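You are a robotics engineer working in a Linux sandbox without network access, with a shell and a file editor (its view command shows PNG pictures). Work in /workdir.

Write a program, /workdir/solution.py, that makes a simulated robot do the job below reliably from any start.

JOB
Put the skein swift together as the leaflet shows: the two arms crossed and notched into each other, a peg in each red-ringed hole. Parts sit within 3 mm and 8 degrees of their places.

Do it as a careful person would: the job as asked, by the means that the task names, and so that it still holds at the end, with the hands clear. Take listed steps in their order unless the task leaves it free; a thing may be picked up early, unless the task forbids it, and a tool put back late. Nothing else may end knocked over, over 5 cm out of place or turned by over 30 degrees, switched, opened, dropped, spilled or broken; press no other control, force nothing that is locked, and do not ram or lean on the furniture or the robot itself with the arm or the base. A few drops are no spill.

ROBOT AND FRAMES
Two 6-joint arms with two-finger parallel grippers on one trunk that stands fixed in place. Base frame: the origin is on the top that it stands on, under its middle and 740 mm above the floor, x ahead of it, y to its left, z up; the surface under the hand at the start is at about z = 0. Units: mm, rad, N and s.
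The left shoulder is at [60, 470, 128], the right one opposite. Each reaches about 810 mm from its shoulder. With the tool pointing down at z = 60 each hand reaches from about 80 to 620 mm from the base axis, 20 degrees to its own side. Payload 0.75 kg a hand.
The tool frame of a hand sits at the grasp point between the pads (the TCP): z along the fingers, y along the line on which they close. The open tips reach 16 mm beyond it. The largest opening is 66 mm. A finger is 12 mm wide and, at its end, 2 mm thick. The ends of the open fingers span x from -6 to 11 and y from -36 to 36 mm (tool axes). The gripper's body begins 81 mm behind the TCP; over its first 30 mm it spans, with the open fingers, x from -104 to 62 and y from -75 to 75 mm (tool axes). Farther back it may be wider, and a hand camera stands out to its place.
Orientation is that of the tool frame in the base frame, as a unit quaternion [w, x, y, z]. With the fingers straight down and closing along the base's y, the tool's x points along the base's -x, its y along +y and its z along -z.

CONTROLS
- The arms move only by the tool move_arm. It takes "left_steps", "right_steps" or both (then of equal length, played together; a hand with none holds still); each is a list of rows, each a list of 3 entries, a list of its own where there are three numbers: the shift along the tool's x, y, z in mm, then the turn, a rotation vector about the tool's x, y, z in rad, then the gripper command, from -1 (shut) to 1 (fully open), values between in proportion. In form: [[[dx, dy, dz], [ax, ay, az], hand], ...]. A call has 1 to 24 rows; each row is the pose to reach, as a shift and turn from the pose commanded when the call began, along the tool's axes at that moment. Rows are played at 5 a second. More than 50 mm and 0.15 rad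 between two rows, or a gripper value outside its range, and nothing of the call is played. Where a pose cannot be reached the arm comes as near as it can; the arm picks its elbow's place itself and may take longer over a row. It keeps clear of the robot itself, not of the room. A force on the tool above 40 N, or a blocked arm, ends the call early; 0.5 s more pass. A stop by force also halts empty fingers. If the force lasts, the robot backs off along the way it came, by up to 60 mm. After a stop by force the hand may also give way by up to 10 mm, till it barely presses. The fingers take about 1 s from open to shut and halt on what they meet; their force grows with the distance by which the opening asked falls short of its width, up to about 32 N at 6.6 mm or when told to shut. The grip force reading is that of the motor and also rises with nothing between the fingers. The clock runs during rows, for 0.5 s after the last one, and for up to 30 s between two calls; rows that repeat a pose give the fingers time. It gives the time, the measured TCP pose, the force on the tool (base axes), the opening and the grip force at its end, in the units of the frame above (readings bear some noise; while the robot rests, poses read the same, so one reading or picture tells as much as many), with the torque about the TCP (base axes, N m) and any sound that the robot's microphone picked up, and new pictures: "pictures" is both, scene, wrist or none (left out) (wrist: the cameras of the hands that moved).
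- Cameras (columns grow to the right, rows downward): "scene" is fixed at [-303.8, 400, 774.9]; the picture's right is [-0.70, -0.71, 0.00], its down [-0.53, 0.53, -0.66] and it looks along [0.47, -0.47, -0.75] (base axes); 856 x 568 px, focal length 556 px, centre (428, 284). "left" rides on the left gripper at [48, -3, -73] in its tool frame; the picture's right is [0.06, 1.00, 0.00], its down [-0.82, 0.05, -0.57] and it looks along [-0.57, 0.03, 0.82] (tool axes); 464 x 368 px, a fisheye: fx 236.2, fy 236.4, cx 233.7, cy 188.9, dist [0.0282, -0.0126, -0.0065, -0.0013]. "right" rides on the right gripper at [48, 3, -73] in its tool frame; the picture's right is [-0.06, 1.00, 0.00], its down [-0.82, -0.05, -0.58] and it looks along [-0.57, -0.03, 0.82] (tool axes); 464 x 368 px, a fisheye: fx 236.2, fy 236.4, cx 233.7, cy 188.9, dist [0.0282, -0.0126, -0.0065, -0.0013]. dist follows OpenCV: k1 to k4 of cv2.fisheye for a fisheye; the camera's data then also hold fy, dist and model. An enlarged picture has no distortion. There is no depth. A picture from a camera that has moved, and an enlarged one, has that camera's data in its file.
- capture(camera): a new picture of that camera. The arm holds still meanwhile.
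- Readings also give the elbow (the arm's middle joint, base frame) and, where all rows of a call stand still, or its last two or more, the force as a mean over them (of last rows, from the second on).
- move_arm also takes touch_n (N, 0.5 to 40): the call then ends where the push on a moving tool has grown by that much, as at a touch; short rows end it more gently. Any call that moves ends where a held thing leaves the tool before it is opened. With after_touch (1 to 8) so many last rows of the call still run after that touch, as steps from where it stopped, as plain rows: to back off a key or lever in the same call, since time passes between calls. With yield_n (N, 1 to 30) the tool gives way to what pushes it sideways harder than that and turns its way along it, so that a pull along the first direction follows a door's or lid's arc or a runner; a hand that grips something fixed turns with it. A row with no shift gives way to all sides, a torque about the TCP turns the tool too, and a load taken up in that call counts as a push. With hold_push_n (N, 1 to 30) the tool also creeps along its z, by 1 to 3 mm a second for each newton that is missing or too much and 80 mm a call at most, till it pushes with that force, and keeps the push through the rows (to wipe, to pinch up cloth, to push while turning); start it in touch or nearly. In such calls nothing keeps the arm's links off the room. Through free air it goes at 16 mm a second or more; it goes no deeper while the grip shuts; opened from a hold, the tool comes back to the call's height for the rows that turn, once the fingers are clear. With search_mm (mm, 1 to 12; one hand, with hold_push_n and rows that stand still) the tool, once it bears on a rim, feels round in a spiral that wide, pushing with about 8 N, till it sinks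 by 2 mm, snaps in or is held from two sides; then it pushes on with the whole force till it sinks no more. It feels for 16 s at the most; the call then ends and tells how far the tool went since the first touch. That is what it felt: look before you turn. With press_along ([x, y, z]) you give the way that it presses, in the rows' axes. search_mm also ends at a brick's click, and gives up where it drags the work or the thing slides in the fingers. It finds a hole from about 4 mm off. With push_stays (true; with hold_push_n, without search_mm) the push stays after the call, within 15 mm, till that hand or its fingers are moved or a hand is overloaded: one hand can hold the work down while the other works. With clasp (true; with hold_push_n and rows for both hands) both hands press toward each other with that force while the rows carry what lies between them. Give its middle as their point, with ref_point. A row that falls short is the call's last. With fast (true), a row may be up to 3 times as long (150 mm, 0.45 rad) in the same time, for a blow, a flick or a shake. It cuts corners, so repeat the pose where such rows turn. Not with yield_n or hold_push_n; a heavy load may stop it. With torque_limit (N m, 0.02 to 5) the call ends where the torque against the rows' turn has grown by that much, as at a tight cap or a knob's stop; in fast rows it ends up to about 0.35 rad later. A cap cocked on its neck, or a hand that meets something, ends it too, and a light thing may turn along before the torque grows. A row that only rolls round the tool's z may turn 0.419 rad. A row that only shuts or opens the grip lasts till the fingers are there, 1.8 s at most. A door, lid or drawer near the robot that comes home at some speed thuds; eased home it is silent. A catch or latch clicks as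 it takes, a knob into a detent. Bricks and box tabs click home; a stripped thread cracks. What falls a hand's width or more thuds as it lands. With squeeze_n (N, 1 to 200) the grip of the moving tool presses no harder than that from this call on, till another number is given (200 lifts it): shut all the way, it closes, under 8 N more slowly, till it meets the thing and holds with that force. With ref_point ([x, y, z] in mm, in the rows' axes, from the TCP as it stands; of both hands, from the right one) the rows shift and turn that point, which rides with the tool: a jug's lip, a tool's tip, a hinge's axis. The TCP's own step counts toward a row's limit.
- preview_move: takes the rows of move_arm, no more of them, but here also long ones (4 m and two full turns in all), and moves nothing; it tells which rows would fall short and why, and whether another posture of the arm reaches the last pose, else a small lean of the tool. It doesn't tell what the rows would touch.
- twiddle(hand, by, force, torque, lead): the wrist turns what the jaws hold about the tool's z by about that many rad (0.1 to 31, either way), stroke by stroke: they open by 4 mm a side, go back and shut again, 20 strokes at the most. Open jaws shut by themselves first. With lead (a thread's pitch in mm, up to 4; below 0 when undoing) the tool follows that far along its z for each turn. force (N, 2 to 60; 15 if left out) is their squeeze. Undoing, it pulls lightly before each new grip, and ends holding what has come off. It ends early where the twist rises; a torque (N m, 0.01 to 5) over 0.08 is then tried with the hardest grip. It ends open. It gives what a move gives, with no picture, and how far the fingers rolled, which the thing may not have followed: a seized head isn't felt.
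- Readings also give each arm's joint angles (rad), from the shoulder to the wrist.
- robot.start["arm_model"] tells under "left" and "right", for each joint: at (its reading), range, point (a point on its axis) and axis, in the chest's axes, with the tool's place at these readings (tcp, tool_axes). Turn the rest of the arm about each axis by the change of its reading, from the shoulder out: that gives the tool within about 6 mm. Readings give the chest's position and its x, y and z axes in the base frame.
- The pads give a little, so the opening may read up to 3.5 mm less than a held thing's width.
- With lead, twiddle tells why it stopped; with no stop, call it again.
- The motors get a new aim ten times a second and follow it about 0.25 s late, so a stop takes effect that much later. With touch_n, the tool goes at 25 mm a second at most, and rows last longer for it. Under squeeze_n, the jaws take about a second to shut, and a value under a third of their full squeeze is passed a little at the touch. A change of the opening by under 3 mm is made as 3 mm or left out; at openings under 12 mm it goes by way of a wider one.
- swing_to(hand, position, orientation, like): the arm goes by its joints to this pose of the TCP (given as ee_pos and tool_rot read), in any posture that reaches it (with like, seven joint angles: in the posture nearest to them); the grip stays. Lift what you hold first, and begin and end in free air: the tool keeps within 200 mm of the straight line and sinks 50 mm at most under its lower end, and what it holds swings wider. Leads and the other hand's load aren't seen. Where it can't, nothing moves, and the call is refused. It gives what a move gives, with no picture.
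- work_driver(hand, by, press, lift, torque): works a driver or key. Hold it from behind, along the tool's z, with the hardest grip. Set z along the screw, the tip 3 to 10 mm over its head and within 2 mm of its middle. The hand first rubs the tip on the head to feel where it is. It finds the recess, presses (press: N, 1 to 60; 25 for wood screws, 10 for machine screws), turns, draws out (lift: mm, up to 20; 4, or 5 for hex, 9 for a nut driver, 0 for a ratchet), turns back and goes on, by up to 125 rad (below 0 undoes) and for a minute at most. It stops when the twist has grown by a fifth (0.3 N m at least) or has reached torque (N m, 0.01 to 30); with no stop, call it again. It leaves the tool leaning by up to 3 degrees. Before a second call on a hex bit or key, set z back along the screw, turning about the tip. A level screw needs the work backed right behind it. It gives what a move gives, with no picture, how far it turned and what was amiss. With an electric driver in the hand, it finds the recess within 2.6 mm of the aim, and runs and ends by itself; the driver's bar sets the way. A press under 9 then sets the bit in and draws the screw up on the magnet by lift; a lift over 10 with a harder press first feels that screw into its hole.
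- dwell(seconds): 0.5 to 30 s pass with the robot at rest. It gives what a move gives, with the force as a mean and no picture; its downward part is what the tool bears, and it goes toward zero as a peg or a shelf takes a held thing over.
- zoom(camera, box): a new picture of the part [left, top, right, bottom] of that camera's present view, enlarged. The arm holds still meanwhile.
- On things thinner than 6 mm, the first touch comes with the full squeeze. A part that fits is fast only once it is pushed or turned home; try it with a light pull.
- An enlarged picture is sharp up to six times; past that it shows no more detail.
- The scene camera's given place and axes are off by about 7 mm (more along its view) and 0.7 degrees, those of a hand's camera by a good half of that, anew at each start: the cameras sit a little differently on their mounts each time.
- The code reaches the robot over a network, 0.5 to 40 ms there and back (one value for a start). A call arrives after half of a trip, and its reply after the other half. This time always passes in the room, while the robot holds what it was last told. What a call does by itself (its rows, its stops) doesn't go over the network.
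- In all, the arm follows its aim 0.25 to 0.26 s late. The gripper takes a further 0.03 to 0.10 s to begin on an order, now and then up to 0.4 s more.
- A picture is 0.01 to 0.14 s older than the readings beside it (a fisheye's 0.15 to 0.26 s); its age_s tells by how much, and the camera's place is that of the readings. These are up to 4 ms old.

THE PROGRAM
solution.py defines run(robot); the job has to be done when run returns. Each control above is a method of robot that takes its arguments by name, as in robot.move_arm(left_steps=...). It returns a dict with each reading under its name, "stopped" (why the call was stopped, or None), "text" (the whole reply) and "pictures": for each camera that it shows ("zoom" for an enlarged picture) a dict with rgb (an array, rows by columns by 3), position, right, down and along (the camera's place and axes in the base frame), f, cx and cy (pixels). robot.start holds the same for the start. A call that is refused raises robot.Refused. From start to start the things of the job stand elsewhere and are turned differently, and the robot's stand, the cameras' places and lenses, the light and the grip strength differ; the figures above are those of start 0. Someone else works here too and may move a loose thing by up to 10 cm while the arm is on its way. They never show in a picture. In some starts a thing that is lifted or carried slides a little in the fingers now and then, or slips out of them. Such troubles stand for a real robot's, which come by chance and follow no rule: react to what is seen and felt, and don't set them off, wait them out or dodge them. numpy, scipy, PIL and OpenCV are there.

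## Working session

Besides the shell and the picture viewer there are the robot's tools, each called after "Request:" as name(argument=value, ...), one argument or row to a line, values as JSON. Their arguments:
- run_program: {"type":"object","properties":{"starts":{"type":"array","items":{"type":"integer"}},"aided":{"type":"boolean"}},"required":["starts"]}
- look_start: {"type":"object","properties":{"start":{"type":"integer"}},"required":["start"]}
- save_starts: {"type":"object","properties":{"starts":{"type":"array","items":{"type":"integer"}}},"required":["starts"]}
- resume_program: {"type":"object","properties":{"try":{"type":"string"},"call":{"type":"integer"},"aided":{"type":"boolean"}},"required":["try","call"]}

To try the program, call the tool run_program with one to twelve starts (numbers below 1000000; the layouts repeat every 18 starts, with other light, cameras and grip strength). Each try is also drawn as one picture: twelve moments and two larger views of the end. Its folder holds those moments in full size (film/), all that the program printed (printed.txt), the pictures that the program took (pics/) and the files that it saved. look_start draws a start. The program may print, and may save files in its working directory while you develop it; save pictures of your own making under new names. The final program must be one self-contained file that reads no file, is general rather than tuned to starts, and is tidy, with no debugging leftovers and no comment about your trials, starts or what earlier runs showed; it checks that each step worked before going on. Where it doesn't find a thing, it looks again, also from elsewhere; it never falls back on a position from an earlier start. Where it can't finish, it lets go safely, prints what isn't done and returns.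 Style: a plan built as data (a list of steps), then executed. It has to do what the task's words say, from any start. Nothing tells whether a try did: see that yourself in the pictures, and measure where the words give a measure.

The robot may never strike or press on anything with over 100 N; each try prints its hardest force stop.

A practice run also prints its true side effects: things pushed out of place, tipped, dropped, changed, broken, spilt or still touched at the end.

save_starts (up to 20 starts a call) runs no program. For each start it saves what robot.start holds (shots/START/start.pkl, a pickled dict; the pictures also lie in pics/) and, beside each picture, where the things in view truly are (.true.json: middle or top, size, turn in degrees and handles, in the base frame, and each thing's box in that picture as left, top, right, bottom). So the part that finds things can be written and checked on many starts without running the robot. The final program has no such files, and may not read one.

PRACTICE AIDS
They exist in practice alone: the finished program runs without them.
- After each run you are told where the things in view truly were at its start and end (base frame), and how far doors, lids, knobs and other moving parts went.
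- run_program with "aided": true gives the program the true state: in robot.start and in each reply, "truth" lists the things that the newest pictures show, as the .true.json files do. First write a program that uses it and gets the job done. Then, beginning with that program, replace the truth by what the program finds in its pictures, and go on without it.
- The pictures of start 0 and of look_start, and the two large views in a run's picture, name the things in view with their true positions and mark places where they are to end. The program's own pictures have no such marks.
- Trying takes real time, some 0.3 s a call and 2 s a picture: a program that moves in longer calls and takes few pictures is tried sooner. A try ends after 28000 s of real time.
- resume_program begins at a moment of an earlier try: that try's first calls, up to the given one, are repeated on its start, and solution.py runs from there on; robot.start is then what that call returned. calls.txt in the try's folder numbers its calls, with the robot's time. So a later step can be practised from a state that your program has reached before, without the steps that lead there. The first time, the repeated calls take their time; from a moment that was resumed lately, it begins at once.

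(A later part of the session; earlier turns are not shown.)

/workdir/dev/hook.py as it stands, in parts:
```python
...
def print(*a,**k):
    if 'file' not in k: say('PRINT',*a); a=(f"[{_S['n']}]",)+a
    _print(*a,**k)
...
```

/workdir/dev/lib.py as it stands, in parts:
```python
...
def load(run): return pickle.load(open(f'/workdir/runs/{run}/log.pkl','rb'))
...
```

```bash
cd /workdir/runs/011_start0 && cut -c1-190 debug.txt | head -150
```

```text
[1] move left tcp [267.2  60.6 358.3] err [ 0.4  0.5 -0.7] dq [ 1.5 -2.7  6.8 -0.4 -2.9  1.5] F [7.8, -15.3, 11.5] w 66.0 0.0s
[2] move left tcp [337.1 473.2 353.3] err [ 0.5  3.3 -3.3] dq [ 25.2  -1.8  14.1 -20.9 -10.3  12.4] F [9.2, -1.0, 6.2] w 66.0 0.0s
[3] move right tcp [ 239.6 -379.5  355.1] err [-2.5 -1.5  1.9] dq [  1.6 -13.6   2.8  -2.6  -1.6   0.4] F [2.2, 2.8, 3.5] w 66.0 0.0s
[4] move right tcp [ 340.4 -468.9  350.8] err [ 3.5  1.2 -5.8] dq [ 1.3 13.3  7.7  4.5 -5.4  1.2] F [-6.6, 0.5, -7.2] w 66.0 0.0s
[5]   search foot ok s0.43 n143 e9.91 [212.6 -89.9  -3.5] yaw0.0 ax[-0.1 -0.6]  0.8s
[5]   search dark arm ok s0.42 n283 e9.06 [130.7 143.2  -6.3] yaw-0.3 ax[-0.5  0.7]  1.0s
[5]   search pale arm ok s0.44 n264 e9.12 [138.6 245.1  -8.5] yaw8.7 ax[-0.6  0.6]  1.0s
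[5]   search peg block ok s0.97 n93 e8.21 [ 246.  -264.5   -7.6] yaw87.3 ax[-0.9  0.3]  0.3s
[5]   search leaflet ok s0.17 n156 e8.51 [485.4   1.5   3.2] yaw-72.8 ax[1.6 0.9]  1.1s
[5] route left 1 -> [-1.1 -0.1  1.3  0.   2.   0. ] 0.0s
[6] move left tcp [174.2 217.7 353.7] err [-2.6 -1.5 -2.9] dq [-18.3   5.    5.8  11.6   2.2 -10.6] F [-1.7, 5.6, -5.9] w 66.0 0.0s
[7] find_mount left True [0.2 3.  0.3] 0.4s
[8] learn left [ 0.   0.2  0.1  1.6 -0.4 -0.7] 0.0s
[8]   spot foot ok s0.90 n144 e3.64 [208.  -77.2   0.3] yaw1.4 ax[ 0.1 -0. ] d[-4.6 12.6  3.9] 0.2s
[8] learn left [-0.   0.4  0.2  2.7 -1.1  0.2] 0.0s
[8]   spot dark arm ok s0.97 n277 e1.24 [110.8 150.6   0.7] yaw-0.2 ax[1.  0.6] d[-19.9   7.4   7. ] 0.4s
[8] learn left [-0.   0.5  0.1  3.6 -1.5  0.9] 0.0s
[8]   spot pale arm ok s1.00 n233 e1.58 [115.7 254.7   0.5] yaw9.1 ax[0.6 0.4] d[-22.9   9.6   8.9] 0.3s
[8] learn left [-0.   0.5  0.   3.9 -1.5  1.1] 0.0s
[8]   spot peg block ok s0.95 n93 e6.79 [ 220.8 -255.7    0.8] yaw88.1 ax[1.3 1.4] d[-25.2   8.8   8.4] 0.2s
[8]   spot leaflet ok s0.97 n91 e3.49 [461.3  12.5  -3.8] yaw-72.1 ax[3.8 1.8] d[-24.1  11.   -7. ] 0.1s
[8] route left 1 -> [ 0.  -0.1  1.3  0.   2.   0. ] 0.0s
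[9] move left tcp [337.7 472.8 356.8] err [1.1 2.9 0.3] dq [ 22.9   7.1  -8.1 -19.5   5.7  13.1] F [3.8, -0.9, 0.4] w 66.0 0.0s
[9] route right 1 -> [ 1.1 -0.1  1.3  0.   2.   0. ] 0.0s
[10] move right tcp [ 177.1 -219.   354.9] err [-0.1  0.3 -1.7] dq [ 12.5   6.    0.4 -18.1   5.4   6.3] F [0.5, 0.4, -4.4] w 66.0 0.0s
[11] find_mount right True [ 2.9 -0.8  5.7] 0.4s
[12] learn right [-0.1 -0.1 -0.1 -0.5 -0.4  0.6] 0.0s
[12]   spot foot ok s0.91 n146 e2.53 [207.2 -78.7   0.1] yaw0.5 ax[-0.   0.3] d[-0.8 -1.5 -0.2] 0.2s
[12] learn right [-0.1 -0.3 -0.1 -1.1 -0.6 -0.9] 0.0s
[12]   spot dark arm ok s0.85 n126 e8.69 [121.9 157.6  -1.2] yaw-0.8 ax[ 0.8 -1.1] d[11.1  7.  -1.9] 0.2s
[12] learn right [-0.2 -0.3 -0.1 -1.3 -0.7 -1.7] 0.0s
[12]   spot pale arm ok s0.85 n130 e11.11 [132.7 258.7  -0.8] yaw6.5 ax[ 0.2 -0.5] d[17.   4.  -1.3] 0.2s
[12] learn right [-0.3 -0.4 -0.2 -1.6 -0.5 -2.8] 0.0s
[12]   spot peg block ok s0.96 n71 e2.37 [ 224.2 -253.9   -0.6] yaw85.7 ax[-0.8 -0.2] d[ 3.4  1.8 -1.4] 0.2s
[12]   spot leaflet ok s0.93 n75 e3.21 [477.1  -3.9  -1.4] yaw-74.9 ax[2.2 0.2] d[ 15.8 -16.4   2.4] 0.1s
[12] route right 1 -> [1.2 0.1 1.5 0.  1.5 0.2] 0.0s
[13] move right tcp [200.9 -98.2 185.6] err [-0.   0.4 -1.3] dq [ 1.2  6.5 -4.4 -1.3  5.   4.9] F [0.7, 0.0, 3.9] w 66.0 0.0s
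[14] learn right [-0.5 -0.2 -0.2 -1.2 -0.6 -2.9] 0.0s
[14]   spot foot ok s0.74 n206 e0.64 [207.3 -77.1   1.5] yaw0.3 ax[-0.7 -0.6] d[0.2 1.6 1.4] 0.2s
[14] route right 1 -> [ 1.2  0.2  1.5  0.   1.4 -1.3] 0.0s
[15] move right tcp [218.6 -77.7 149.9] err [ 1.8  2.  -0. ] dq [-1.6  3.9 -5.6 -1.4 -5.2 -2.6] F [-0.3, 0.1, 1.2] w 66.0 0.0s
[16] learn right [-0.5 -0.2 -0.3 -1.2 -0.6 -2.8] 0.0s
[16]   spot foot ok s0.87 n194 e0.45 [206.4 -76.9   0.8] yaw0.2 ax[-0.2 -0.6] d[-0.9  0.2 -0.7] 0.2s
[16] route right 1 -> [ 0.  -0.1  1.3  0.   2.   0. ] 0.0s
[17] move right tcp [ 336.4 -472.2  354.4] err [-0.5 -2.1 -2.2] dq [-20.9   5.1   3.3  20.7   7.2 -17.3] F [1.4, -0.6, -5.2] w 66.0 0.0s
[17] route left 1 -> [-1.3  0.3  1.3 -0.   1.2  0.1] 0.0s
[19] move left tcp [195.9 -17.8 157.9] err [ -1.9   2.2 -12.5] dq [-5.  14.8 14.5  7.3 -0.5 -2.1] F [0.1, 3.4, 1.6] w 66.0 0.0s
[20] learn left [ 0.3  0.4  0.1  3.4 -1.2  1.6] 0.0s
[20]   spot foot ok s0.84 n230 e0.40 [218.3 -76.2  -0.4] yaw0.2 ax[-1.4  0.4] d[11.9  0.7 -1.3] 0.2s
[20] route left 1 -> [-1.2  0.4  1.4 -0.3  1.  -2.5] 0.0s
[22] move left tcp [222.3 -43.  136.9] err [ 0.1 -3.1  1.6] dq [ -1.2   4.8 -10.8  -3.   -1.2   4.3] F [1.2, -3.3, 4.2] w 66.0 0.0s
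[23] learn left [ 0.2  0.3  0.1  3.  -0.9  1.1] 0.0s
[23]   spot foot ok s0.85 n255 e0.30 [212.5 -74.2  -1.3] yaw0.5 ax[-0.3  0.5] d[-5.8  2.  -0.8] 0.3s
[23] choose_heading 135 2.6s
[23] route left 1 -> [-1.1  0.1  2.  -0.2  1.2 -1. ] 0.0s
[24] move left tcp [171.7 156.   89.2] err [-0.3 -0.6  1.3] dq [-0.4 -4.4  0.7 -2.5 -2.  -3.4] F [3.9, -9.2, -1.0] w 48.0 0.0s
[25] learn left [ 0.2  0.3 -0.   3.  -0.6  1.1] 0.0s
[25]   spot dark arm ok s0.96 n251 e0.53 [124.8 159.9  -0.9] yaw0.4 ax[-0.2  0.1] d[2.9 2.3 0.3] 0.3s
[26] move left tcp [164.5 161.3  42.7] err [-0.5  1.1 -0.4] dq [-0.2 -2.8  5.6 -0.1 -3.3  6.3] F [0.4, -1.7, 3.5] w 48.0 0.0s
[27]   track dark arm ok s0.89 n197 e0.22 [123.3 159.8  -1.2] yaw0.3 ax[-0.3  0.1] d[-1.5 -0.1 -0.3] 0.1s
[28] move left tcp [158.7 158.5  20.6] err [ 0.2 -1.6  1.2] dq [-1.8  0.7 -6.6  1.3  4.7 -3.6] F [1.6, -1.2, 3.9] w 48.0 0.0s
[29]   track dark arm ok s0.85 n208 e0.18 [123.9 159.7  -0.4] yaw0.3 ax[-0.4  0.1] d[ 0.5 -0.1  0.8] 0.1s
[30] move left tcp [159.4 159.9  19.9] err [ 0.4 -0.  -0.2] dq [ 0.6  1.1 -0.9  1.3  0.2 -7.1] F [3.6, -9.1, -3.4] w 48.0 0.0s
[31]   track dark arm ok s0.86 n208 e0.18 [123.8 159.9  -0.7] yaw0.3 ax[-0.4  0.1] d[-0.1  0.2 -0.3] 0.1s
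[32] grip left (0.0,) width 29.5 0.0s
[33] move left tcp [159.7 162.6  58.3] err [ 0.3  2.7 -2.4] dq [ 4.   2.4  6.9  0.8 -1.   5.1] F [-0.2, 0.4, -7.6] w 29.5 0.0s
[34]   spot_load dark arm ok s0.82 n191 e0.20 [123.9 162.8  36.9] yaw0.2 ax[-0.3 -0.3] d[-0.1 -0.1  0.3] 0.3s
[34] pick left dark arm hold [35.8 -0.1 20.9] yaw-179.7 ax[-12.1   0. ] 1.1s
[34] route left 3 -> [-1.3  0.4  1.4  0.1  1.2  2.6] 0.9s
[35] move left tcp [114.4 122.5 163.2] err [1.9 0.5 0.4] dq [ 4.4 -1.8  0.4  2.1 -0.3 -0.7] F [-1.5, 7.4, -3.4] w 29.5 0.0s
[36] move left tcp [168.3 -13.9 201.5] err [-0.5  0.5 -1.3] dq [-1.3  4.2 -3.7  2.2  8.5 -7.1] F [-3.2, 11.8, -6.3] w 29.5 0.0s
[37] move left tcp [221.9 -15.9 114.6] err [-0.3 -3.1  1. ] dq [-1.2  4.  -8.9 -2.8 -3.1  4.7] F [-0.3, -0.6, 2.7] w 29.5 0.0s
[38]   spot_load dark arm ok s0.83 n191 e0.20 [246.9 -41.7  93.6] yaw134.7 ax[0.1 0.5] d[-0.  0. -0.] 0.3s
[39] learn left [ 0.1  0.2 -0.   3.  -0.4  1. ] 0.0s
[39]   spot foot ok s0.83 n101 e1.45 [209.7 -74.9  -1. ] yaw0.6 ax[0.  0.7] d[-2.8 -0.8  0.2] 0.2s
[40] move left tcp [184.7 -46.7 109.3] err [ 0.2  1.9 -0.6] dq [ 0.1 -3.1  6.9  2.7  1.1  1.4] F [-2.4, 14.7, -3.1] w 29.5 0.0s
[41]   track dark arm ok s0.92 n318 e0.35 [209.7 -72.2  87.9] yaw134.8 ax[ 0.  -0.1] d[ 0.   0.  -0.2] 0.1s
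[41]   track foot ok s0.97 n58 e0.75 [211.  -74.7   0.7] yaw0.6 ax[0.  0.7] d[1.3 0.3 1.7] 0.0s
[41] watch MISS [-1.3  1.6 45.2] yaw -0.2 tilt [ 0.  -0.1] 0.2s
[42] move left tcp [185.3 -48.7 103.5] err [-0.4 -0.2 -0.3] dq [-2.1  3.3 -4.8  3.6  5.3 -4. ] F [-1.1, 3.0, 0.7] w 29.5 0.0s
[43]   track dark arm ok s0.93 n318 e0.35 [210.4 -74.   82. ] yaw135.1 ax[ 0.  -0.2] d[ 0.  0. -0.] 0.1s
[43]   track foot ok s0.98 n60 e0.69 [211.  -74.6   0.6] yaw0.6 ax[0.  0.7] d[ 0.   0.1 -0.1] 0.0s
[43] watch MISS [-0.6 -0.2 39.5] yaw 0.0 tilt [ 0.  -0.2] 0.2s
[44] move left tcp [186.8 -49.5 101.3] err [ 1.  -0.5 -2. ] dq [  0.7   0.3   7.2   3.5 -12.6  -7.3] F [0.5, -5.3, 2.0] w 29.5 0.0s
[45]   track dark arm ok s0.92 n318 e0.34 [212.1 -74.9  79.9] yaw135.3 ax[-0.   0.3] d[-0. -0. -0.] 0.1s
[45]   track foot ok s0.97 n59 e0.73 [211.3 -74.3   0.5] yaw0.6 ax[-0.   0.7] d[ 0.2  0.3 -0.1] 0.0s
[45] watch MISS [ 0.9 -1.5 37.4] yaw 0.2 tilt [-0.   0.3] 0.2s
[46] move left tcp [186.4 -47.8 100.6] err [ 0.5  0.7 -0.1] dq [ 0.8  0.5 -1.   0.8  3.9 -0.6] F [0.4, 2.5, -0.3] w 29.5 0.0s
[47]   track dark arm ok s0.93 n318 e0.34 [211.6 -73.4  79.2] yaw135.3 ax[ 0.1 -0.1] d[ 0. -0. -0.] 0.1s
[47]   track foot ok s0.97 n59 e0.69 [210.9 -74.7   0.8] yaw0.6 ax[-0.   0.6] d[-0.3 -0.4  0.3] 0.0s
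[47] watch MISS [ 0.7  0.4 36.4] yaw 0.3 tilt [ 0.1 -0.1] 0.2s
[48] move left tcp [187.1 -48.3 100.8] err [1.5 0.6 0.3] dq [ 0.7  0.6 -1.8  6.2  3.7 -2.4] F [-1.6, 6.6, -0.8] w 29.5 0.0s
[49]   track dark arm ok s0.93 n318 e0.34 [212.5 -73.6  79.2] yaw135.4 ax[-0.1 -0. ] d[ 0.  0. -0.] 0.1s
[49]   track foot ok s0.97 n58 e0.73 [210.8 -74.5   0.4] yaw0.6 ax[-0.   0.6] d[-0.1  0.2 -0.3] 0.0s
[49] watch MISS [ 1.7  0.  36.8] yaw 0.3 tilt [-0.1 -0. ] 0.2s
[50] move left tcp [185.8 -49.3 100.6] err [ 0.4 -0.6  0.3] dq [-0.4  1.4 -3.1  2.7  0.5 -3.1] F [-0.7, 3.4, 0.7] w 29.5 0.0s
[51]   track dark arm ok s0.93 n318 e0.35 [211.  -74.6  79.5] yaw135.3 ax[-0.1  0.2] d[-0. -0.  0.] 0.1s
[51]   track foot ok s0.98 n60 e0.68 [210.9 -74.5   0.5] yaw0.6 ax[-0.   0.6] d[ 0.1 -0.1  0.1] 0.0s
[51] watch MISS [ 0.2 -0.9 36.9] yaw 0.3 tilt [-0.1  0.2] 0.2s
[52] move left tcp [185.7 -50.   97.4] err [ 0.3 -1.2  5. ] dq [-0.2 -7.8 -2.3  1.3 -1.8 -0.8] F [-1.5, 7.0, 1.9] w 29.5 0.0s
[53]   track dark arm ok s0.94 n318 e0.34 [210.8 -75.4  76.3] yaw135.3 ax[-0.1  0.1] d[0. 0. 0.] 0.1s
[53]   track foot ok s0.98 n61 e0.68 [210.9 -74.7   0.8] yaw0.6 ax[-0.   0.6] d[ 0.  -0.2  0.2] 0.0s
[53] watch MISS [-0.1 -1.5 33.6] yaw 0.3 tilt [-0.1  0.1] 0.2s
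[54] move left tcp [185.7 -49.9  97.4] err [ 0.2 -1.3  4.9] dq [  0.   -3.1 -10.8  -0.8   8.   -6.5] F [1.8, -11.0, 5.9] w 29.5 0.0s
[55]   track dark arm ok s0.93 n318 e0.34 [210.9 -75.3  76.4] yaw135.3 ax[0.2 0.5] d[-0. -0.  0.] 0.1s
[55]   track foot ok s0.95 n60 e0.71 [211.  -74.5   0.7] yaw0.6 ax[-0.   0.6] d[ 0.1  0.2 -0.1] 0.0s
[55] watch MISS [-0.1 -1.6 33.7] yaw 0.3 tilt [0.2 0.5] 0.2s
[55] lower False 0.3s
[56] move left tcp [185.7 -50.1 106.2] err [ 0.2 -0.3 -5.5] dq [-0.4 12.2 -3.   2.   1.2 -7.9] F [0.0, 0.1, -8.1] w 29.5 0.0s
[57]   track dark arm ok s0.93 n318 e0.35 [210.8 -75.5  84.8] yaw135.6 ax[0.3 0.2] d[ 0. -0.  0.] 0.1s
[57]   track foot ok s0.96 n57 e0.76 [210.9 -74.8   1.1] yaw0.6 ax[-0.1  0.6] d[-0.1 -0.3  0.4] 0.0s
[57] watch MISS [-0.1 -1.4 41.8] yaw 0.5 tilt [0.3 0.2] 0.2s
[58] move left tcp [186.  -48.7 104.8] err [ 0.6 -0.1  0.6] dq [ 1.2 -0.3 -1.4 -0.6  0.9  6.6] F [3.1, -17.9, -1.2] w 29.5 0.0s
[59]   track dark arm ok s0.92 n318 e0.35 [211.1 -74.5  83.6] yaw134.7 ax[0.  0.2] d[-0. -0.  0.] 0.1s
[59]   track foot ok s0.95 n58 e0.74 [211.1 -74.6   0.7] yaw0.6 ax[-0.1  0.6] d[ 0.2  0.3 -0.4] 0.0s
[59] watch MISS [ 0.1 -0.7 40.9] yaw -0.3 tilt [0.  0.2] 0.2s
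[60] move left tcp [186.  -47.9  98.5] err [0.2 0.5 6. ] dq [ -0.8 -15.3   7.3   4.1  -4.8  -3. ] F [-1.5, 2.4, 1.2] w 29.5 0.0s
[61]   track dark arm ok s0.94 n318 e0.34 [210.9 -73.3  77.1] yaw134.6 ax[-0.  -0.3] d[ 0.  0. -0.] 0.1s
[61]   track foot ok s0.98 n60 e0.70 [210.8 -74.6   0.7] yaw0.6 ax[-0.1  0.6] d[-0.3  0.   0. ] 0.0s
[61] watch MISS [ 0.2  0.5 34.3] yaw -0.4 tilt [-0.  -0.3] 0.2s
[62] move left tcp [185.1 -48.2  93.2] err [-0.3  0.3 -0. ] dq [-0.4 -1.7  3.1 -0.3 -2.1  0.7] F [1.0, -7.9, 1.2] w 29.5 0.0s
[63]   track dark arm ok s0.93 n318 e0.35 [210.2 -73.3  71.8] yaw134.9 ax[0.  0.1] d[ 0. -0. -0.] 0.1s
[63]   track foot ok s0.93 n60 e0.71 [210.6 -74.2   0.5] yaw0.6 ax[-0.1  0.5] d[-0.2  0.3 -0.2] 0.0s
[63] watch MISS [-0.3  0.2 29.3] yaw -0.1 tilt [0.  0.1] 0.2s
[64] move left tcp [185.1 -48.6  87.5] err [ 0.  -0.5  4.5] dq [-0.7 -8.5  0.1  1.6 -0.5  1.7] F [1.0, -3.0, 1.4] w 29.5 0.0s
[65]   track dark arm ok s0.93 n318 e0.35 [210.2 -74.2  66.1] yaw134.8 ax[-0.1  0.7] d[-0.  0.  0.] 0.1s
[65]   track foot ok s1.00 n61 e0.65 [210.8 -74.4   0.2] yaw0.6 ax[-0.1  0.5] d[ 0.2 -0.2 -0.3] 0.0s
[65] watch MISS [-0.5 -0.5 23.9] yaw -0.3 tilt [-0.1  0.7] 0.2s
[66] move left tcp [184.9 -47.8  82.1] err [-0.5  0.6  4.9] dq [ -0.5 -14.6   9.6  -0.1  -6.5   4.5] F [0.9, -3.9, 2.7] w 29.5 0.0s
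[67]   track dark arm ok s0.93 n310 e0.36 [209.6 -73.8  61.2] yaw134.6 ax[-0.1  0.8] d[-0.  0.  0.] 0.1s
[67]   track foot ok s0.91 n75 e0.53 [210.1 -74.1   0.7] yaw0.6 ax[-0.3  0.8] d[-0.7  0.4  0.5] 0.0s
[67] watch MISS [-0.2 -0.8 18.6] yaw -0.4 tilt [-0.1  0.8] 0.2s
[68] move left tcp [185.1 -48.7  78.7] err [ 0.7 -1.1  6.3] dq [ 0.6 -9.5 -4.2  0.6  2.4  0.7] F [-2.2, 10.9, -1.2] w 29.5 0.0s
[69]   track dark arm ok s0.90 n310 e0.36 [210.2 -74.2  57.8] yaw135.0 ax[-0.1  0.8] d[ 0. -0. -0.] 0.1s
[69]   track foot ok s0.88 n77 e0.51 [210.4 -74.3   0.4] yaw0.6 ax[-0.2  0.5] d[ 0.3 -0.2 -0.3] 0.0s
[69] watch MISS [ 0.1 -0.6 15.5] yaw -0.1 tilt [-0.1  0.8] 0.1s
[70] move left tcp [185.  -48.   74.3] err [0.3 0.2 5.3] dq [ -0.1 -14.5   8.3   2.3  -6.9  -2.6] F [0.7, 1.2, 1.8] w 29.5 0.0s
[71]   track dark arm ok s0.92 n307 e0.36 [209.9 -73.8  53.3] yaw135.0 ax[-0.1  1. ] d[-0.  0.  0.] 0.1s
[71]   track foot ok s0.96 n80 e0.46 [210.3 -74.3   0.7] yaw0.6 ax[-0.2  0.5] d[-0.1 -0.   0.3] 0.0s
[71] watch MISS [-0.1 -0.1 10.6] yaw -0.0 tilt [-0.1  1. ] 0.2s
[72] move left tcp [185.1 -48.3  70.8] err [0.4 0.1 6.4] dq [  0.9 -14.2   3.7  -0.2  -1.1   0.1] F [-3.0, 11.6, -1.8] w 29.5 0.0s
[73]   track dark arm ok s0.91 n306 e0.37 [210.  -74.1  50.2] yaw135.0 ax[-0.1  0.8] d[0. 0. 0.] 0.1s
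[73]   track foot ok s0.94 n85 e0.47 [210.4 -74.2   0.8] yaw0.6 ax[-0.2  0.4] d[0.  0.1 0.1] 0.0s
[73] watch MISS [-0.  -0.4  7.4] yaw -0.0 tilt [-0.1  0.8] 0.2s
[74] move left tcp [184.9 -48.9  70.3] err [ 0.2 -0.6  7.4] dq [ -0.4 -14.4   1.    1.5  -0.1  -4. ] F [-1.2, 4.7, 1.3] w 29.5 0.0s
[75]   track dark arm ok s0.90 n305 e0.37 [210.2 -74.4  49.3] yaw135.2 ax[-0.   0.9] d[ 0.   0.  -0.1] 0.1s
[75]   track foot ok s0.94 n86 e0.46 [210.5 -74.    0.4] yaw0.6 ax[-0.2  0.4] d[ 0.1  0.2 -0.4] 0.0s
[75] watch MISS [-0.  -0.9  6.9] yaw 0.1 tilt [-0.   0.9] 0.2s
[76] move left tcp [184.9 -48.5  70.2] err [ 0.  -0.4  4.7] dq [ -0.2 -10.2   2.5   0.5  -2.5   0.3] F [-1.6, 7.7, -1.3] w 29.5 0.0s
[77]   track dark arm ok s0.91 n304 e0.36 [210.1 -74.2  49.3] yaw134.9 ax[-0.1  0.8] d[-0.  0.  0.] 0.1s
```

```bash
cd /workdir/runs/011_start0 && cut -c1-190 debug.txt | tail -n +151; python3 -c "
import pickle;L,V=pickle.load(open('log.pkl','rb'));print(L[-2][2].keys());print(L[-2][2]['text'])"
```

```text
[77]   track foot ok s0.93 n86 e0.45 [210.5 -74.1   0.5] yaw0.6 ax[-0.2  0.5] d[ 0.1 -0.1  0.1] 0.0s
[77] watch MISS [-0.2 -0.7  6.8] yaw -0.2 tilt [-0.1  0.8] 0.2s
[77] lower False 1.5s
[78] move left tcp [185.2 -47.1 109.9] err [ 0.3  1.5 -1.4] dq [ 1.1 -3.   9.3  0.2 -4.7 -2.4] F [-0.4, -1.3, -7.6] w 29.5 0.0s
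[79]   track dark arm ok s0.93 n318 e0.34 [210.5 -72.6  89. ] yaw134.9 ax[0.1 0.9] d[ 0.  -0.  -0.1] 0.1s
[79]   track foot ok s0.98 n56 e0.76 [211.1 -74.4   1. ] yaw0.6 ax[-0.2  0.4] d[ 0.6 -0.3  0.5] 0.0s
[79] watch MISS [-0.3  1.2 46. ] yaw -0.1 tilt [0.1 0.9] 0.2s
[80] move left tcp [185.9 -48.  109.8] err [0.4 0.5 5.7] dq [  0.8 -12.2   2.5   0.3   0.1   2.4] F [-1.7, 14.7, -4.5] w 29.5 0.0s
[81]   track dark arm ok s0.94 n318 e0.34 [210.7 -73.8  89.2] yaw134.8 ax[-0.   0.7] d[-0. -0. -0.] 0.1s
[81]   track foot ok s0.95 n55 e0.77 [210.7 -74.6   0.7] yaw0.6 ax[-0.2  0.4] d[-0.5 -0.2 -0.3] 0.0s
[81] watch MISS [ 0.3  0.2 46.5] yaw -0.2 tilt [-0.   0.7] 0.2s
[82] move left tcp [186.1 -51.1 110.9] err [ 0.7 -1.9  0.7] dq [-1.8  4.8 -9.4  6.9  1.6 -5.6] F [-1.8, 5.8, -0.5] w 29.5 0.0s
[83]   track dark arm ok s0.93 n318 e0.34 [211.1 -77.1  90.1] yaw134.8 ax[-0.3  1.3] d[ 0.   0.  -0.1] 0.1s
[83]   track foot ok s0.98 n54 e0.77 [210.8 -74.5   0.7] yaw0.6 ax[-0.2  0.4] d[ 0.2  0.  -0. ] 0.0s
[83] watch MISS [ 0.5 -3.1 47.4] yaw -0.2 tilt [-0.3  1.3] 0.2s
[84] move left tcp [186.  -50.6 110.7] err [ 0.6 -1.3  0.6] dq [-0.3  1.8 -4.3  2.8 -1.4 -1.5] F [-0.9, 6.7, -1.0] w 29.5 0.0s
[85]   track dark arm ok s0.93 n318 e0.35 [211.  -76.5  89.9] yaw134.9 ax[-0.3  1.2] d[-0. -0.  0.] 0.1s
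[85]   track foot ok s0.98 n55 e0.77 [210.9 -74.5   0.6] yaw0.6 ax[-0.2  0.4] d[ 0.1  0.1 -0.1] 0.0s
[85] watch MISS [ 0.4 -2.6 47.2] yaw -0.2 tilt [-0.3  1.2] 0.2s
[86] move left tcp [185.8 -50.5 110.6] err [ 0.3 -1.2  0.5] dq [-0.7  1.1 -2.5  2.7 -3.1 -1.1] F [-0.6, 5.7, -0.9] w 29.5 0.0s
[87]   track dark arm ok s0.92 n318 e0.35 [210.8 -76.4  89.7] yaw134.9 ax[-0.2  1.1] d[-0. -0.  0.] 0.1s
[87]   track foot ok s0.96 n55 e0.77 [211.  -74.7   0.5] yaw0.6 ax[-0.2  0.4] d[ 0.1 -0.2 -0.1] 0.0s
[87] watch MISS [ 0.1 -2.3 47.1] yaw -0.2 tilt [-0.2  1.1] 0.2s
[88] move left tcp [185.6 -50.1 110.4] err [ 0.1 -0.6  0.5] dq [-0.5  3.  -6.7  1.3  5.2 -2.3] F [-1.5, 8.8, -3.1] w 29.5 0.0s
[89]   track dark arm ok s0.93 n318 e0.35 [210.8 -75.6  89.4] yaw134.9 ax[-0.2  1. ] d[ 0. -0.  0.] 0.1s
[89]   track foot ok s0.98 n54 e0.78 [211.  -74.5   0.5] yaw0.6 ax[-0.2  0.4] d[ 0.   0.2 -0. ] 0.0s
[89] watch MISS [ 0.2 -1.6 46.9] yaw -0.1 tilt [-0.2  1. ] 0.1s
[90] move left tcp [185.3 -49.4  95.4] err [-0.  -0.4  3.1] dq [-0.4 -4.4 -2.4  0.4  1.8 -2.5] F [-0.6, 2.2, 2.5] w 29.5 0.0s
[91]   track dark arm ok s0.92 n318 e0.34 [210.3 -74.8  73.8] yaw135.0 ax[ 0.2 -0.5] d[ 0.  0. -0.] 0.1s
[91]   track foot ok s0.95 n60 e0.70 [210.7 -74.7   0.5] yaw0.6 ax[-0.2  0.4] d[-0.3 -0.2 -0. ] 0.0s
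[91] watch MISS [-0.1 -0.7 31.3] yaw -0.1 tilt [ 0.2 -0.5] 0.1s
[92] move left tcp [184.8 -49.4  90.9] err [-0.2 -0.6  6. ] dq [-1.4 -7.1 -7.6  1.6  9.  -9.9] F [1.0, -7.7, 6.7] w 29.5 0.0s
[93]   track dark arm ok s0.93 n318 e0.34 [210.4 -74.7  70. ] yaw135.6 ax[-0.2  0.6] d[0.1 0.1 0.2] 0.1s
[93]   track foot ok s0.98 n61 e0.67 [210.8 -74.4   0.5] yaw0.6 ax[-0.3  0.4] d[0.1 0.2 0. ] 0.0s
[93] watch MISS [ 0.  -0.8 27.5] yaw 0.6 tilt [-0.2  0.6] 0.2s
[94] move left tcp [185.  -49.8  84.5] err [-0.1 -1.1  3.3] dq [ -1.4   0.4 -11.9   1.7  10.8 -12. ] F [-1.0, 1.2, 7.5] w 29.5 0.0s
[95]   track dark arm ok s0.93 n317 e0.35 [210.3 -74.7  63.2] yaw135.6 ax[0.1 0.5] d[-0.  -0.   0.2] 0.1s
[95]   track foot ok s0.87 n76 e0.55 [210.6 -74.3   0.3] yaw0.6 ax[-0.4  0.6] d[-0.2  0.1 -0.2] 0.0s
[95] watch MISS [ 0.2 -1.1 20.9] yaw 0.6 tilt [0.1 0.5] 0.2s
[96] move left tcp [184.8 -49.5  77.9] err [-0.  -1.2  3.6] dq [ -1.3  -4.   -4.6   2.4   1.8 -12.9] F [-0.4, 0.5, 7.3] w 29.5 0.0s
[97]   track dark arm ok s0.88 n312 e0.37 [210.3 -74.8  57.2] yaw135.8 ax[-0.5  1. ] d[0.2 0.1 0.4] 0.1s
[97]   track foot ok s0.99 n78 e0.48 [210.6 -74.4   0.5] yaw0.6 ax[-0.2  0.5] d[ 0.  -0.1  0.2] 0.0s
[97] watch MISS [ 0.  -1.  14.6] yaw 0.8 tilt [-0.5  1. ] 0.2s
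[98] move left tcp [185.3 -49.4  68.2] err [ 0.2 -0.8 -0. ] dq [-0.   2.7 -4.5 -0.1  1.3 -3.8] F [-1.5, 5.7, 1.3] w 29.5 0.0s
[99]   track dark arm ok s0.91 n306 e0.36 [210.  -74.8  46.8] yaw135.2 ax[0.2 0.3] d[-0.  -0.1 -0. ] 0.1s
[99]   track foot ok s0.93 n92 e0.43 [210.3 -74.4   0.2] yaw0.6 ax[-0.1  0.5] d[-0.3  0.  -0.3] 0.0s
[99] watch MISS [-0.1 -1.1  4.6] yaw 0.1 tilt [0.2 0.3] 0.2s
[100] move left tcp [184.9 -49.6  66.5] err [-0.  -1.1  4.2] dq [  0.4  -2.5 -10.1  -3.2   9.9  -5.2] F [0.2, -0.6, 8.2] w 29.5 0.0s
[101]   track dark arm ok s0.91 n303 e0.36 [210.1 -74.7  45. ] yaw135.5 ax[0.  0.4] d[0.1 0.  0.1] 0.1s
[101]   track foot ok s0.96 n90 e0.43 [210.3 -74.2   0.4] yaw0.6 ax[-0.2  0.5] d[-0.   0.2  0.2] 0.0s
[101] watch MISS [ 0.  -1.1  2.7] yaw 0.5 tilt [0.  0.4] 0.2s
[102] move left tcp [185.1 -49.6  64.4] err [ 0.2 -1.2  1.9] dq [-1.3  1.4 -8.5  3.3  5.8 -8.8] F [-1.0, 3.6, 4.1] w 29.5 0.0s
[103]   track dark arm ok s0.92 n299 e0.36 [210.3 -74.7  43.1] yaw135.4 ax[-0.   0.4] d[ 0.  -0.   0.1] 0.1s
[103]   track foot ok s0.95 n95 e0.42 [210.5 -74.2   0.4] yaw0.6 ax[-0.2  0.5] d[0.2 0.1 0.1] 0.0s
[103] watch MISS [ 0.1 -1.1  0.6] yaw 0.3 tilt [-0.   0.4] 0.2s
[103] lower True 1.2s
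[104] grip left (48.0,) width 47.5 0.0s
[105] move left tcp [180.7 -47.7  95.8] err [ 0.8 -2.1 -2.9] dq [  1.   13.1 -12.6  -1.    3.    0.1] F [0.6, -2.4, -6.0] w 47.5 0.0s
[106] move left tcp [176.  -44.3 126.1] err [ 0.1 -1.7 -4. ] dq [-1.3  9.5 -2.2  2.7 -5.5 -2.9] F [0.5, -1.2, -5.9] w 47.5 0.0s
[107] learn left [ 0.1  0.3 -0.1  2.9 -0.4  1. ] 0.0s
[107]   spot foot ok s0.88 n136 e0.37 [210.4 -75.1   0.5] yaw0.6 ax[-0.1  0.4] d[-0.1 -1.   0.1] 0.2s
[107]   spot dark arm ok s0.94 n197 e0.58 [210.6 -75.6  43.5] yaw135.4 ax[-0.2  0.6] d[ 0.3 -1.1  0.9] 0.2s
[107] route left 1 -> [-0.9 -0.2  2.3 -0.2  1.2 -0.9] 0.0s
[109] move left tcp [182.7 262.3  92.8] err [ 0.4 -1.9  4.6] dq [  9.8 -14.   -2.7 -17.5   2.1  24. ] F [5.2, -7.7, 0.4] w 47.5 0.0s
[110] learn left [ 0.1  0.3 -0.2  3.  -0.3  1. ] 0.0s
[110]   spot pale arm ok s1.00 n208 e0.85 [128.2 262.9  -0.4] yaw9.4 ax[-0.1  0.6] d[-4.5  4.2  0.4] 0.3s
[111] move left tcp [166.3 268.8  43. ] err [-1.6 -0.9 -0.7] dq [ -7.    4.3  -1.1  -1.3   0.6 -10.3] F [1.9, -1.2, 4.2] w 47.5 0.0s
[112]   track pale arm ok s0.75 n101 e0.36 [127.2 262.5  -1. ] yaw9.3 ax[-0.1  0.6] d[-1.  -0.4 -0.6] 0.1s
[113] move left tcp [162.2 269.2  19.5] err [ 0.3  0.8 -0.1] dq [ 3.7  0.3  0.4 -0.6  2.1 10. ] F [2.3, -0.8, 5.3] w 47.5 0.0s
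[114]   track pale arm ok s0.78 n105 e0.28 [126.6 262.5  -1. ] yaw9.2 ax[0.1 0.6] d[-0.5 -0.1 -0. ] 0.1s
[115] grip left (0.0,) width 29.7 0.0s
[116] move left tcp [161.8 271.1  58.2] err [-0.1  1.7 -0.8] dq [ 0.  -4.2  6.7  5.1 -4.5 -8.9] F [-0.3, -0.7, -7.7] w 29.7 0.0s
[117]   spot_load pale arm ok s0.78 n87 e0.69 [127.4 264.7  38.4] yaw9.9 ax[-0.8  2.3] d[0.5 0.4 0.6] 0.2s
[117] pick left pale arm hold [35.5 -0.3 19.4] yaw179.9 ax[-12.1   2.8] 0.8s
[117] route left 3 -> [-1.2  0.5  1.2 -0.2  1.4 -1.9] 0.5s
[118] move left tcp [223.3 225.4 140.1] err [-0.3  0.6 -1.3] dq [ 0.5  1.3  3.4 -1.  -1.8  1.4] F [-2.9, 7.2, -4.2] w 29.7 0.0s
[119] move left tcp [247.  111.5 162.9] err [-0.6 -0.6 -1.4] dq [-2.2  2.5  1.   0.4 -2.  -0.9] F [-5.5, 11.1, -5.0] w 29.7 0.0s
[120] move left tcp [205.8 -18.5 106.6] err [ 2.3  0.3 -0.2] dq [  3.1   9.7 -16.4   4.2  16.9  -3. ] F [-4.1, 12.3, -1.5] w 29.7 0.0s
[121]   spot_load pale arm ok s0.74 n90 e0.68 [180.5 -44.   86.8] yaw45.5 ax[-1.   0.3] d[ 0.1 -0.6  0.2] 0.2s
[122]   spot dark arm ok s0.97 n277 e0.35 [209.8 -73.9  42. ] yaw135.6 ax[-0.   0.2] d[-0.7  1.7 -1.4] 0.4s
[123] move left tcp [235.1 -49.4  98.6] err [-0.  -1.  -0.6] dq [-1.1  2.9 -3.6  0.9 -1.3  1.2] F [-7.6, 17.9, -4.2] w 29.7 0.0s
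[124]   track pale arm ok s0.98 n261 e0.51 [209.4 -74.1  79.4] yaw45.4 ax[ 1.8 -1.6] d[-0.3  0.6 -0.1] 0.1s
[124]   track dark arm ok s0.99 n304 e0.33 [210.  -74.1  42.5] yaw135.6 ax[0.  0.2] d[ 0.2 -0.3  0.5] 0.1s
[124] watch MISS [-0.4 -0.3 36.9] yaw -0.2 tilt [ 1.8 -1.6] 0.2s
[125] move left tcp [235.7 -48.   86.4] err [ 0.7  0.8 -5.3] dq [ 3.3 10.9 -1.5 -4.6  2.6  0.9] F [8.6, -20.9, -0.2] w 29.7 0.0s
[126]   track pale arm ok s0.99 n261 e0.49 [210.3 -72.8  67. ] yaw45.6 ax[ 1.3 -1.4] d[-0.2  0.3 -0. ] 0.1s
[126]   track dark arm ok s1.00 n314 e0.32 [210.  -73.7  42.4] yaw135.6 ax[0.  0.1] d[-0.   0.5 -0.1] 0.1s
[126] watch MISS [ 0.5  0.6 24.6] yaw 0.1 tilt [ 1.3 -1.4] 0.2s
[127] move left tcp [234.3 -48.3  86.5] err [-0.9  0.3  0.2] dq [-1.9 -2.5  3.5  1.7 -0.8 -2. ] F [9.0, -18.2, -1.2] w 29.7 0.0s
[128]   track pale arm ok s0.99 n261 e0.50 [208.7 -73.   66.9] yaw45.5 ax[ 1.5 -1.6] d[-0.1  0.   0. ] 0.1s
[128]   track dark arm ok s1.00 n315 e0.32 [210.1 -73.8  42.2] yaw135.6 ax[0.  0.1] d[ 0.1 -0.2 -0.2] 0.1s
[128] watch MISS [-1.2  0.5 24.7] yaw -0.1 tilt [ 1.5 -1.6] 0.2s
[129] move left tcp [234.8 -48.7  86.4] err [-0.6  0.1  0.2] dq [-1.9 -0.8  0.4  2.8  0.7 -0.6] F [8.0, -17.3, -1.6] w 29.7 0.0s
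[130]   track pale arm ok s0.99 n261 e0.50 [209.4 -73.3  66.9] yaw45.3 ax[ 1.4 -1.5] d[-0.  0.  0.] 0.1s
[130]   track dark arm ok s1.00 n314 e0.32 [210.3 -73.7  42.3] yaw135.6 ax[0.  0.1] d[0.2 0.2 0. ] 0.1s
[130] watch MISS [-0.7  0.1 24.6] yaw -0.2 tilt [ 1.4 -1.5] 0.2s
[131] move left tcp [235.3 -48.8  86.4] err [-0.2 -0.2  0.3] dq [-1.7 -4.8  7.2  3.  -8.2 -0.9] F [7.3, -18.6, -1.0] w 29.7 0.0s
[132]   track pale arm ok s0.98 n261 e0.50 [209.8 -73.7  66.8] yaw45.5 ax[ 1.4 -1.5] d[-0.  0. -0.] 0.1s
[132]   track dark arm ok s1.00 n312 e0.33 [210.3 -73.8  42.1] yaw135.6 ax[0.  0.1] d[-0.  -0.2 -0.2] 0.1s
[132] watch MISS [-0.2 -0.2 24.7] yaw -0.0 tilt [ 1.4 -1.5] 0.2s
[133] move left tcp [235.4 -48.3  84.3] err [0.4 0.  4.9] dq [ -0.8 -13.4   7.6   3.8  -6.8  -0.7] F [2.9, -7.5, 2.2] w 29.7 0.0s
[134]   track pale arm ok s0.98 n261 e0.50 [210.1 -72.9  64.7] yaw45.5 ax[ 1.3 -1.6] d[-0.  0.  0.] 0.1s
[134]   track dark arm ok s1.00 n312 e0.32 [210.3 -73.6  42.2] yaw135.5 ax[-0.   0.1] d[0.  0.2 0.2] 0.1s
[134] watch MISS [ 0.   0.4 22.5] yaw -0.1 tilt [ 1.3 -1.6] 0.2s
[135] move left tcp [235.1 -47.3  76.3] err [-0.2  1.   2.4] dq [-0.6 -2.6 -4.   3.3 10.3  0.4] F [6.4, -16.5, -0.8] w 29.7 0.0s
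[136]   track pale arm ok s0.98 n261 e0.50 [209.7 -72.3  57. ] yaw45.3 ax[-0.  -0.3] d[-0.  0.  0.] 0.1s
[136]   track dark arm ok s1.00 n306 e0.32 [210.1 -73.6  42.5] yaw135.3 ax[-0.   0.1] d[-0.2  0.1  0.3] 0.1s
[136] watch MISS [-0.4  1.2 14.6] yaw -0.1 tilt [-0.  -0.3] 0.2s
[137] move left tcp [235.2 -47.1  71.6] err [0.1 1.2 5.4] dq [ -0.3 -10.1  -0.7   4.5   9.2  -0. ] F [1.3, -4.7, 2.4] w 29.7 0.0s
[138]   track pale arm ok s0.98 n250 e0.51 [210.  -71.9  51.4] yaw45.1 ax[-0.2 -0. ] d[ 0.3  0.3 -0.3] 0.1s
[138]   track dark arm ok s1.00 n301 e0.21 [210.  -73.3  42.1] yaw135.2 ax[-0.   0.1] d[-0.1  0.2 -0.4] 0.1s
[138] watch MISS [-0.   1.4  9.4] yaw -0.1 tilt [-0.2 -0. ] 0.2s
[139] move left tcp [235.1 -47.1  66.7] err [0.2 1.3 5.7] dq [ -0.9 -12.5   2.5   6.8   5.9   1. ] F [-1.3, 3.0, 0.9] w 29.7 0.0s
[140]   track pale arm ok s0.98 n250 e0.52 [210.4 -71.9  46.7] yaw44.8 ax[-0.4  0. ] d[ 0.   0.  -0.1] 0.1s
[140]   track dark arm ok s1.00 n280 e0.21 [210.  -72.6  41.1] yaw135.2 ax[ 0.1 -0.1] d[-0.   0.7 -0.9] 0.1s
[140] watch MISS [0.3 0.8 5.5] yaw -0.4 tilt [-0.4  0. ] 0.2s
[141] move left tcp [235.  -46.8  62.1] err [0.1 1.  2.5] dq [-0.1 -9.4  8.4  2.7 -3.8 -7.1] F [2.3, -5.3, 1.7] w 29.7 0.0s
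[142]   track pale arm ok s0.98 n249 e0.54 [210.3 -71.5  42.4] yaw45.5 ax[-0.2  0. ] d[-0.  -0.  -0.1] 0.1s
[142]   track dark arm ok s1.00 n249 e0.20 [210.  -72.5  42.3] yaw135.4 ax[0. 0.] d[0.  0.1 1.2] 0.1s
[142] watch MISS [0.2 1.  0. ] yaw 0.2 tilt [-0.2  0. ] 0.2s
[142] lower True 1.0s
[143] grip left (48.0,) width 47.7 0.0s
[144] move left tcp [238.6 -40.   98.6] err [-1.3  1.4  2.3] dq [-1.6 -7.4  5.   1.3  4.1 -2.6] F [1.5, -2.5, -5.4] w 47.7 0.0s
[145] move left tcp [242.8 -33.1 134.1] err [-0.9  1.6  1.2] dq [-2.1 -4.6  3.1  5.   5.3 -1.2] F [1.2, -5.4, -4.2] w 47.7 0.0s
[146]   spot dark arm ok s0.99 n342 e0.29 [210.5 -73.3  42.7] yaw135.4 ax[1.7 1.5] d[ 0.5 -0.8  0.3] 0.4s
[146]   spot pale arm ok s0.99 n161 e1.46 [211.1 -71.8  42. ] yaw45.6 ax[0.4 0.3] d[ 0.6  1.5 -0.7] 0.2s
[146] route left 3 -> [-1.4  0.7  1.  -0.   0.8  0. ] 0.3s
[147] move left tcp [242.8 -33.4 135.5] err [-0.3 -0.4  1.4] dq [-1.4 -1.8 -1.5  1.4  0.1 -2.3] F [-0.9, 0.5, -5.3] w 41.7 0.0s
[148] move left tcp [ 184.5 -181.1  149.2] err [ 1.8 -0.4  7. ] dq [ 1.  -8.  -3.4  7.2 -1.6 -4. ] F [-1.8, 10.9, 0.5] w 41.7 0.0s
[149] move left tcp [ 180.6 -180.4  141.5] err [-2.1  0.3 -0.7] dq [-2.4 -1.5  4.1 -3.4 -0.4  5.8] F [-1.1, 2.0, 1.7] w 41.7 0.0s
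[150] learn left [-0.   0.3 -0.2  3.  -0.2  0.9] 0.0s
[150]   spot peg block ok s0.87 n105 e0.79 [ 244.9 -244.7    1. ] yaw88.2 ax[-1.   0.1] d[20.7  9.2  1.6] 0.2s
[150]   spot peg 4 ok s0.93 n60 e1.33 [ 211.6 -212.7   12.9] yaw-76.8 ax[-0.8  0.2] d[0.9 0.9 1.5] 0.1s
[151] move left tcp [ 206.9 -197.7  112.4] err [-0.2  0.3 -0.4] dq [-0.6 -0.6  1.7  1.9  0.6 -5.5] F [-3.9, 19.9, -2.7] w 41.7 0.0s
[152]   track peg 4 ok s0.91 n127 e0.33 [ 210.3 -213.2   12.6] yaw-76.8 ax[-0.9  0.2] d[-1.3 -0.5 -0.3] 0.0s
[153] move left tcp [ 210.7 -216.    90. ] err [ 0.8  0.1 -1. ] dq [  1.6   7.4 -13.6  -2.4  12.7   3. ] F [-4.1, 22.3, -2.3] w 41.7 0.0s
[154]   track peg 4 ok s0.88 n130 e0.26 [ 209.9 -212.9   12.6] yaw-76.8 ax[-0.9  0.3] d[-0.4  0.3  0. ] 0.0s
[155] move left tcp [ 209.8 -215.9   82.7] err [ 0.4 -0.2 -8.4] dq [ 1.4 11.5  3.5 -4.5 -9.1  3.4] F [3.7, -18.6, -2.0] w 41.7 0.0s
[156] move left tcp [ 209.2 -215.4   90.4] err [-0.3  0.3 -0.7] dq [-1.8  2.3 -4.   6.9  6.5 -7. ] F [1.4, -8.1, -6.0] w 41.7 0.0s
[157]   track peg 4 ok s0.88 n129 e0.27 [ 210.  -212.7   12.5] yaw-76.8 ax[-0.9  0.3] d[ 0.   0.2 -0.1] 0.1s
[158] grip left (0.0,) width 18.4 0.0s
[159] move left tcp [ 208.8 -215.5  126.7] err [-0.7 -0.  -1.1] dq [ -1.7  -4.3  12.8   3.5 -10.8   1.6] F [2.5, -9.9, -3.8] w 18.4 0.0s
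[160]   spot_load peg 4 ok s0.94 n112 e0.24 [ 208.6 -212.7   47.9] yaw-76.9 ax[-0.7  1.3] d[-1.2  0.3  1.2] 0.3s
[160] pick left peg 4 hold [ 4.8  0.  79. ] yaw-180.0 ax[35.9  0.3] 1.5s
[160] route left 3 -> [-1.2  0.5  1.1 -0.1  0.8  0.2] 0.2s
[161] move left tcp [ 220.9 -179.2  163.3] err [-1.9  1.2  2.7] dq [-0.6 -2.6 -6.  -6.4 14.  -1.8] F [1.0, -3.2, -4.1] w 18.4 0.0s
[162] move left tcp [ 249.9 -171.5  190. ] err [ 0.1 -0.6  2.9] dq [  3.1  -3.3   1.  -13.8  -5.5   8.8] F [9.6, -24.4, 4.1] w 18.4 0.0s
[163] move left tcp [ 282.5 -115.8  178.5] err [ 0.2 -1.1  2.1] dq [-2.1  0.9 -6.5  7.8  0.3 -0.6] F [7.9, -18.2, 2.2] w 18.4 0.0s
[164]   spot_load peg 4 ok s0.95 n110 e0.25 [ 282.4 -111.7   99.7] yaw-74.7 ax[-0.7  0.3] d[0.  0.  0.1] 0.3s
[165]   spot dark arm FAIL s0.92 n87 e1.43   0.2s
[166]   search dark arm FAIL    0.2s
[167]   search dark arm ok s0.91 n237 e10.30 [ 228.5 -106.1   14.5] yaw134.5 ax[-0.8  2.6] d[ 18.  -32.8 -28.1] 0.5s
[167] PRINT put a peg in ringed hole 1: the dark arm was not where it had been
[167] PRINT put a peg in ringed hole 1: the peg 4 cannot be brought to its place as it is held
[167] PRINT Not done: put a peg in ringed hole 1; put a peg in ringed hole 2; put a peg in ringed hole 3; put a peg in ringed hole 4; take the hands away and check the swift
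[167] PRINT robot time None cpu 28
dict_keys(['stopped', 'text', 'taken'])
taken
```

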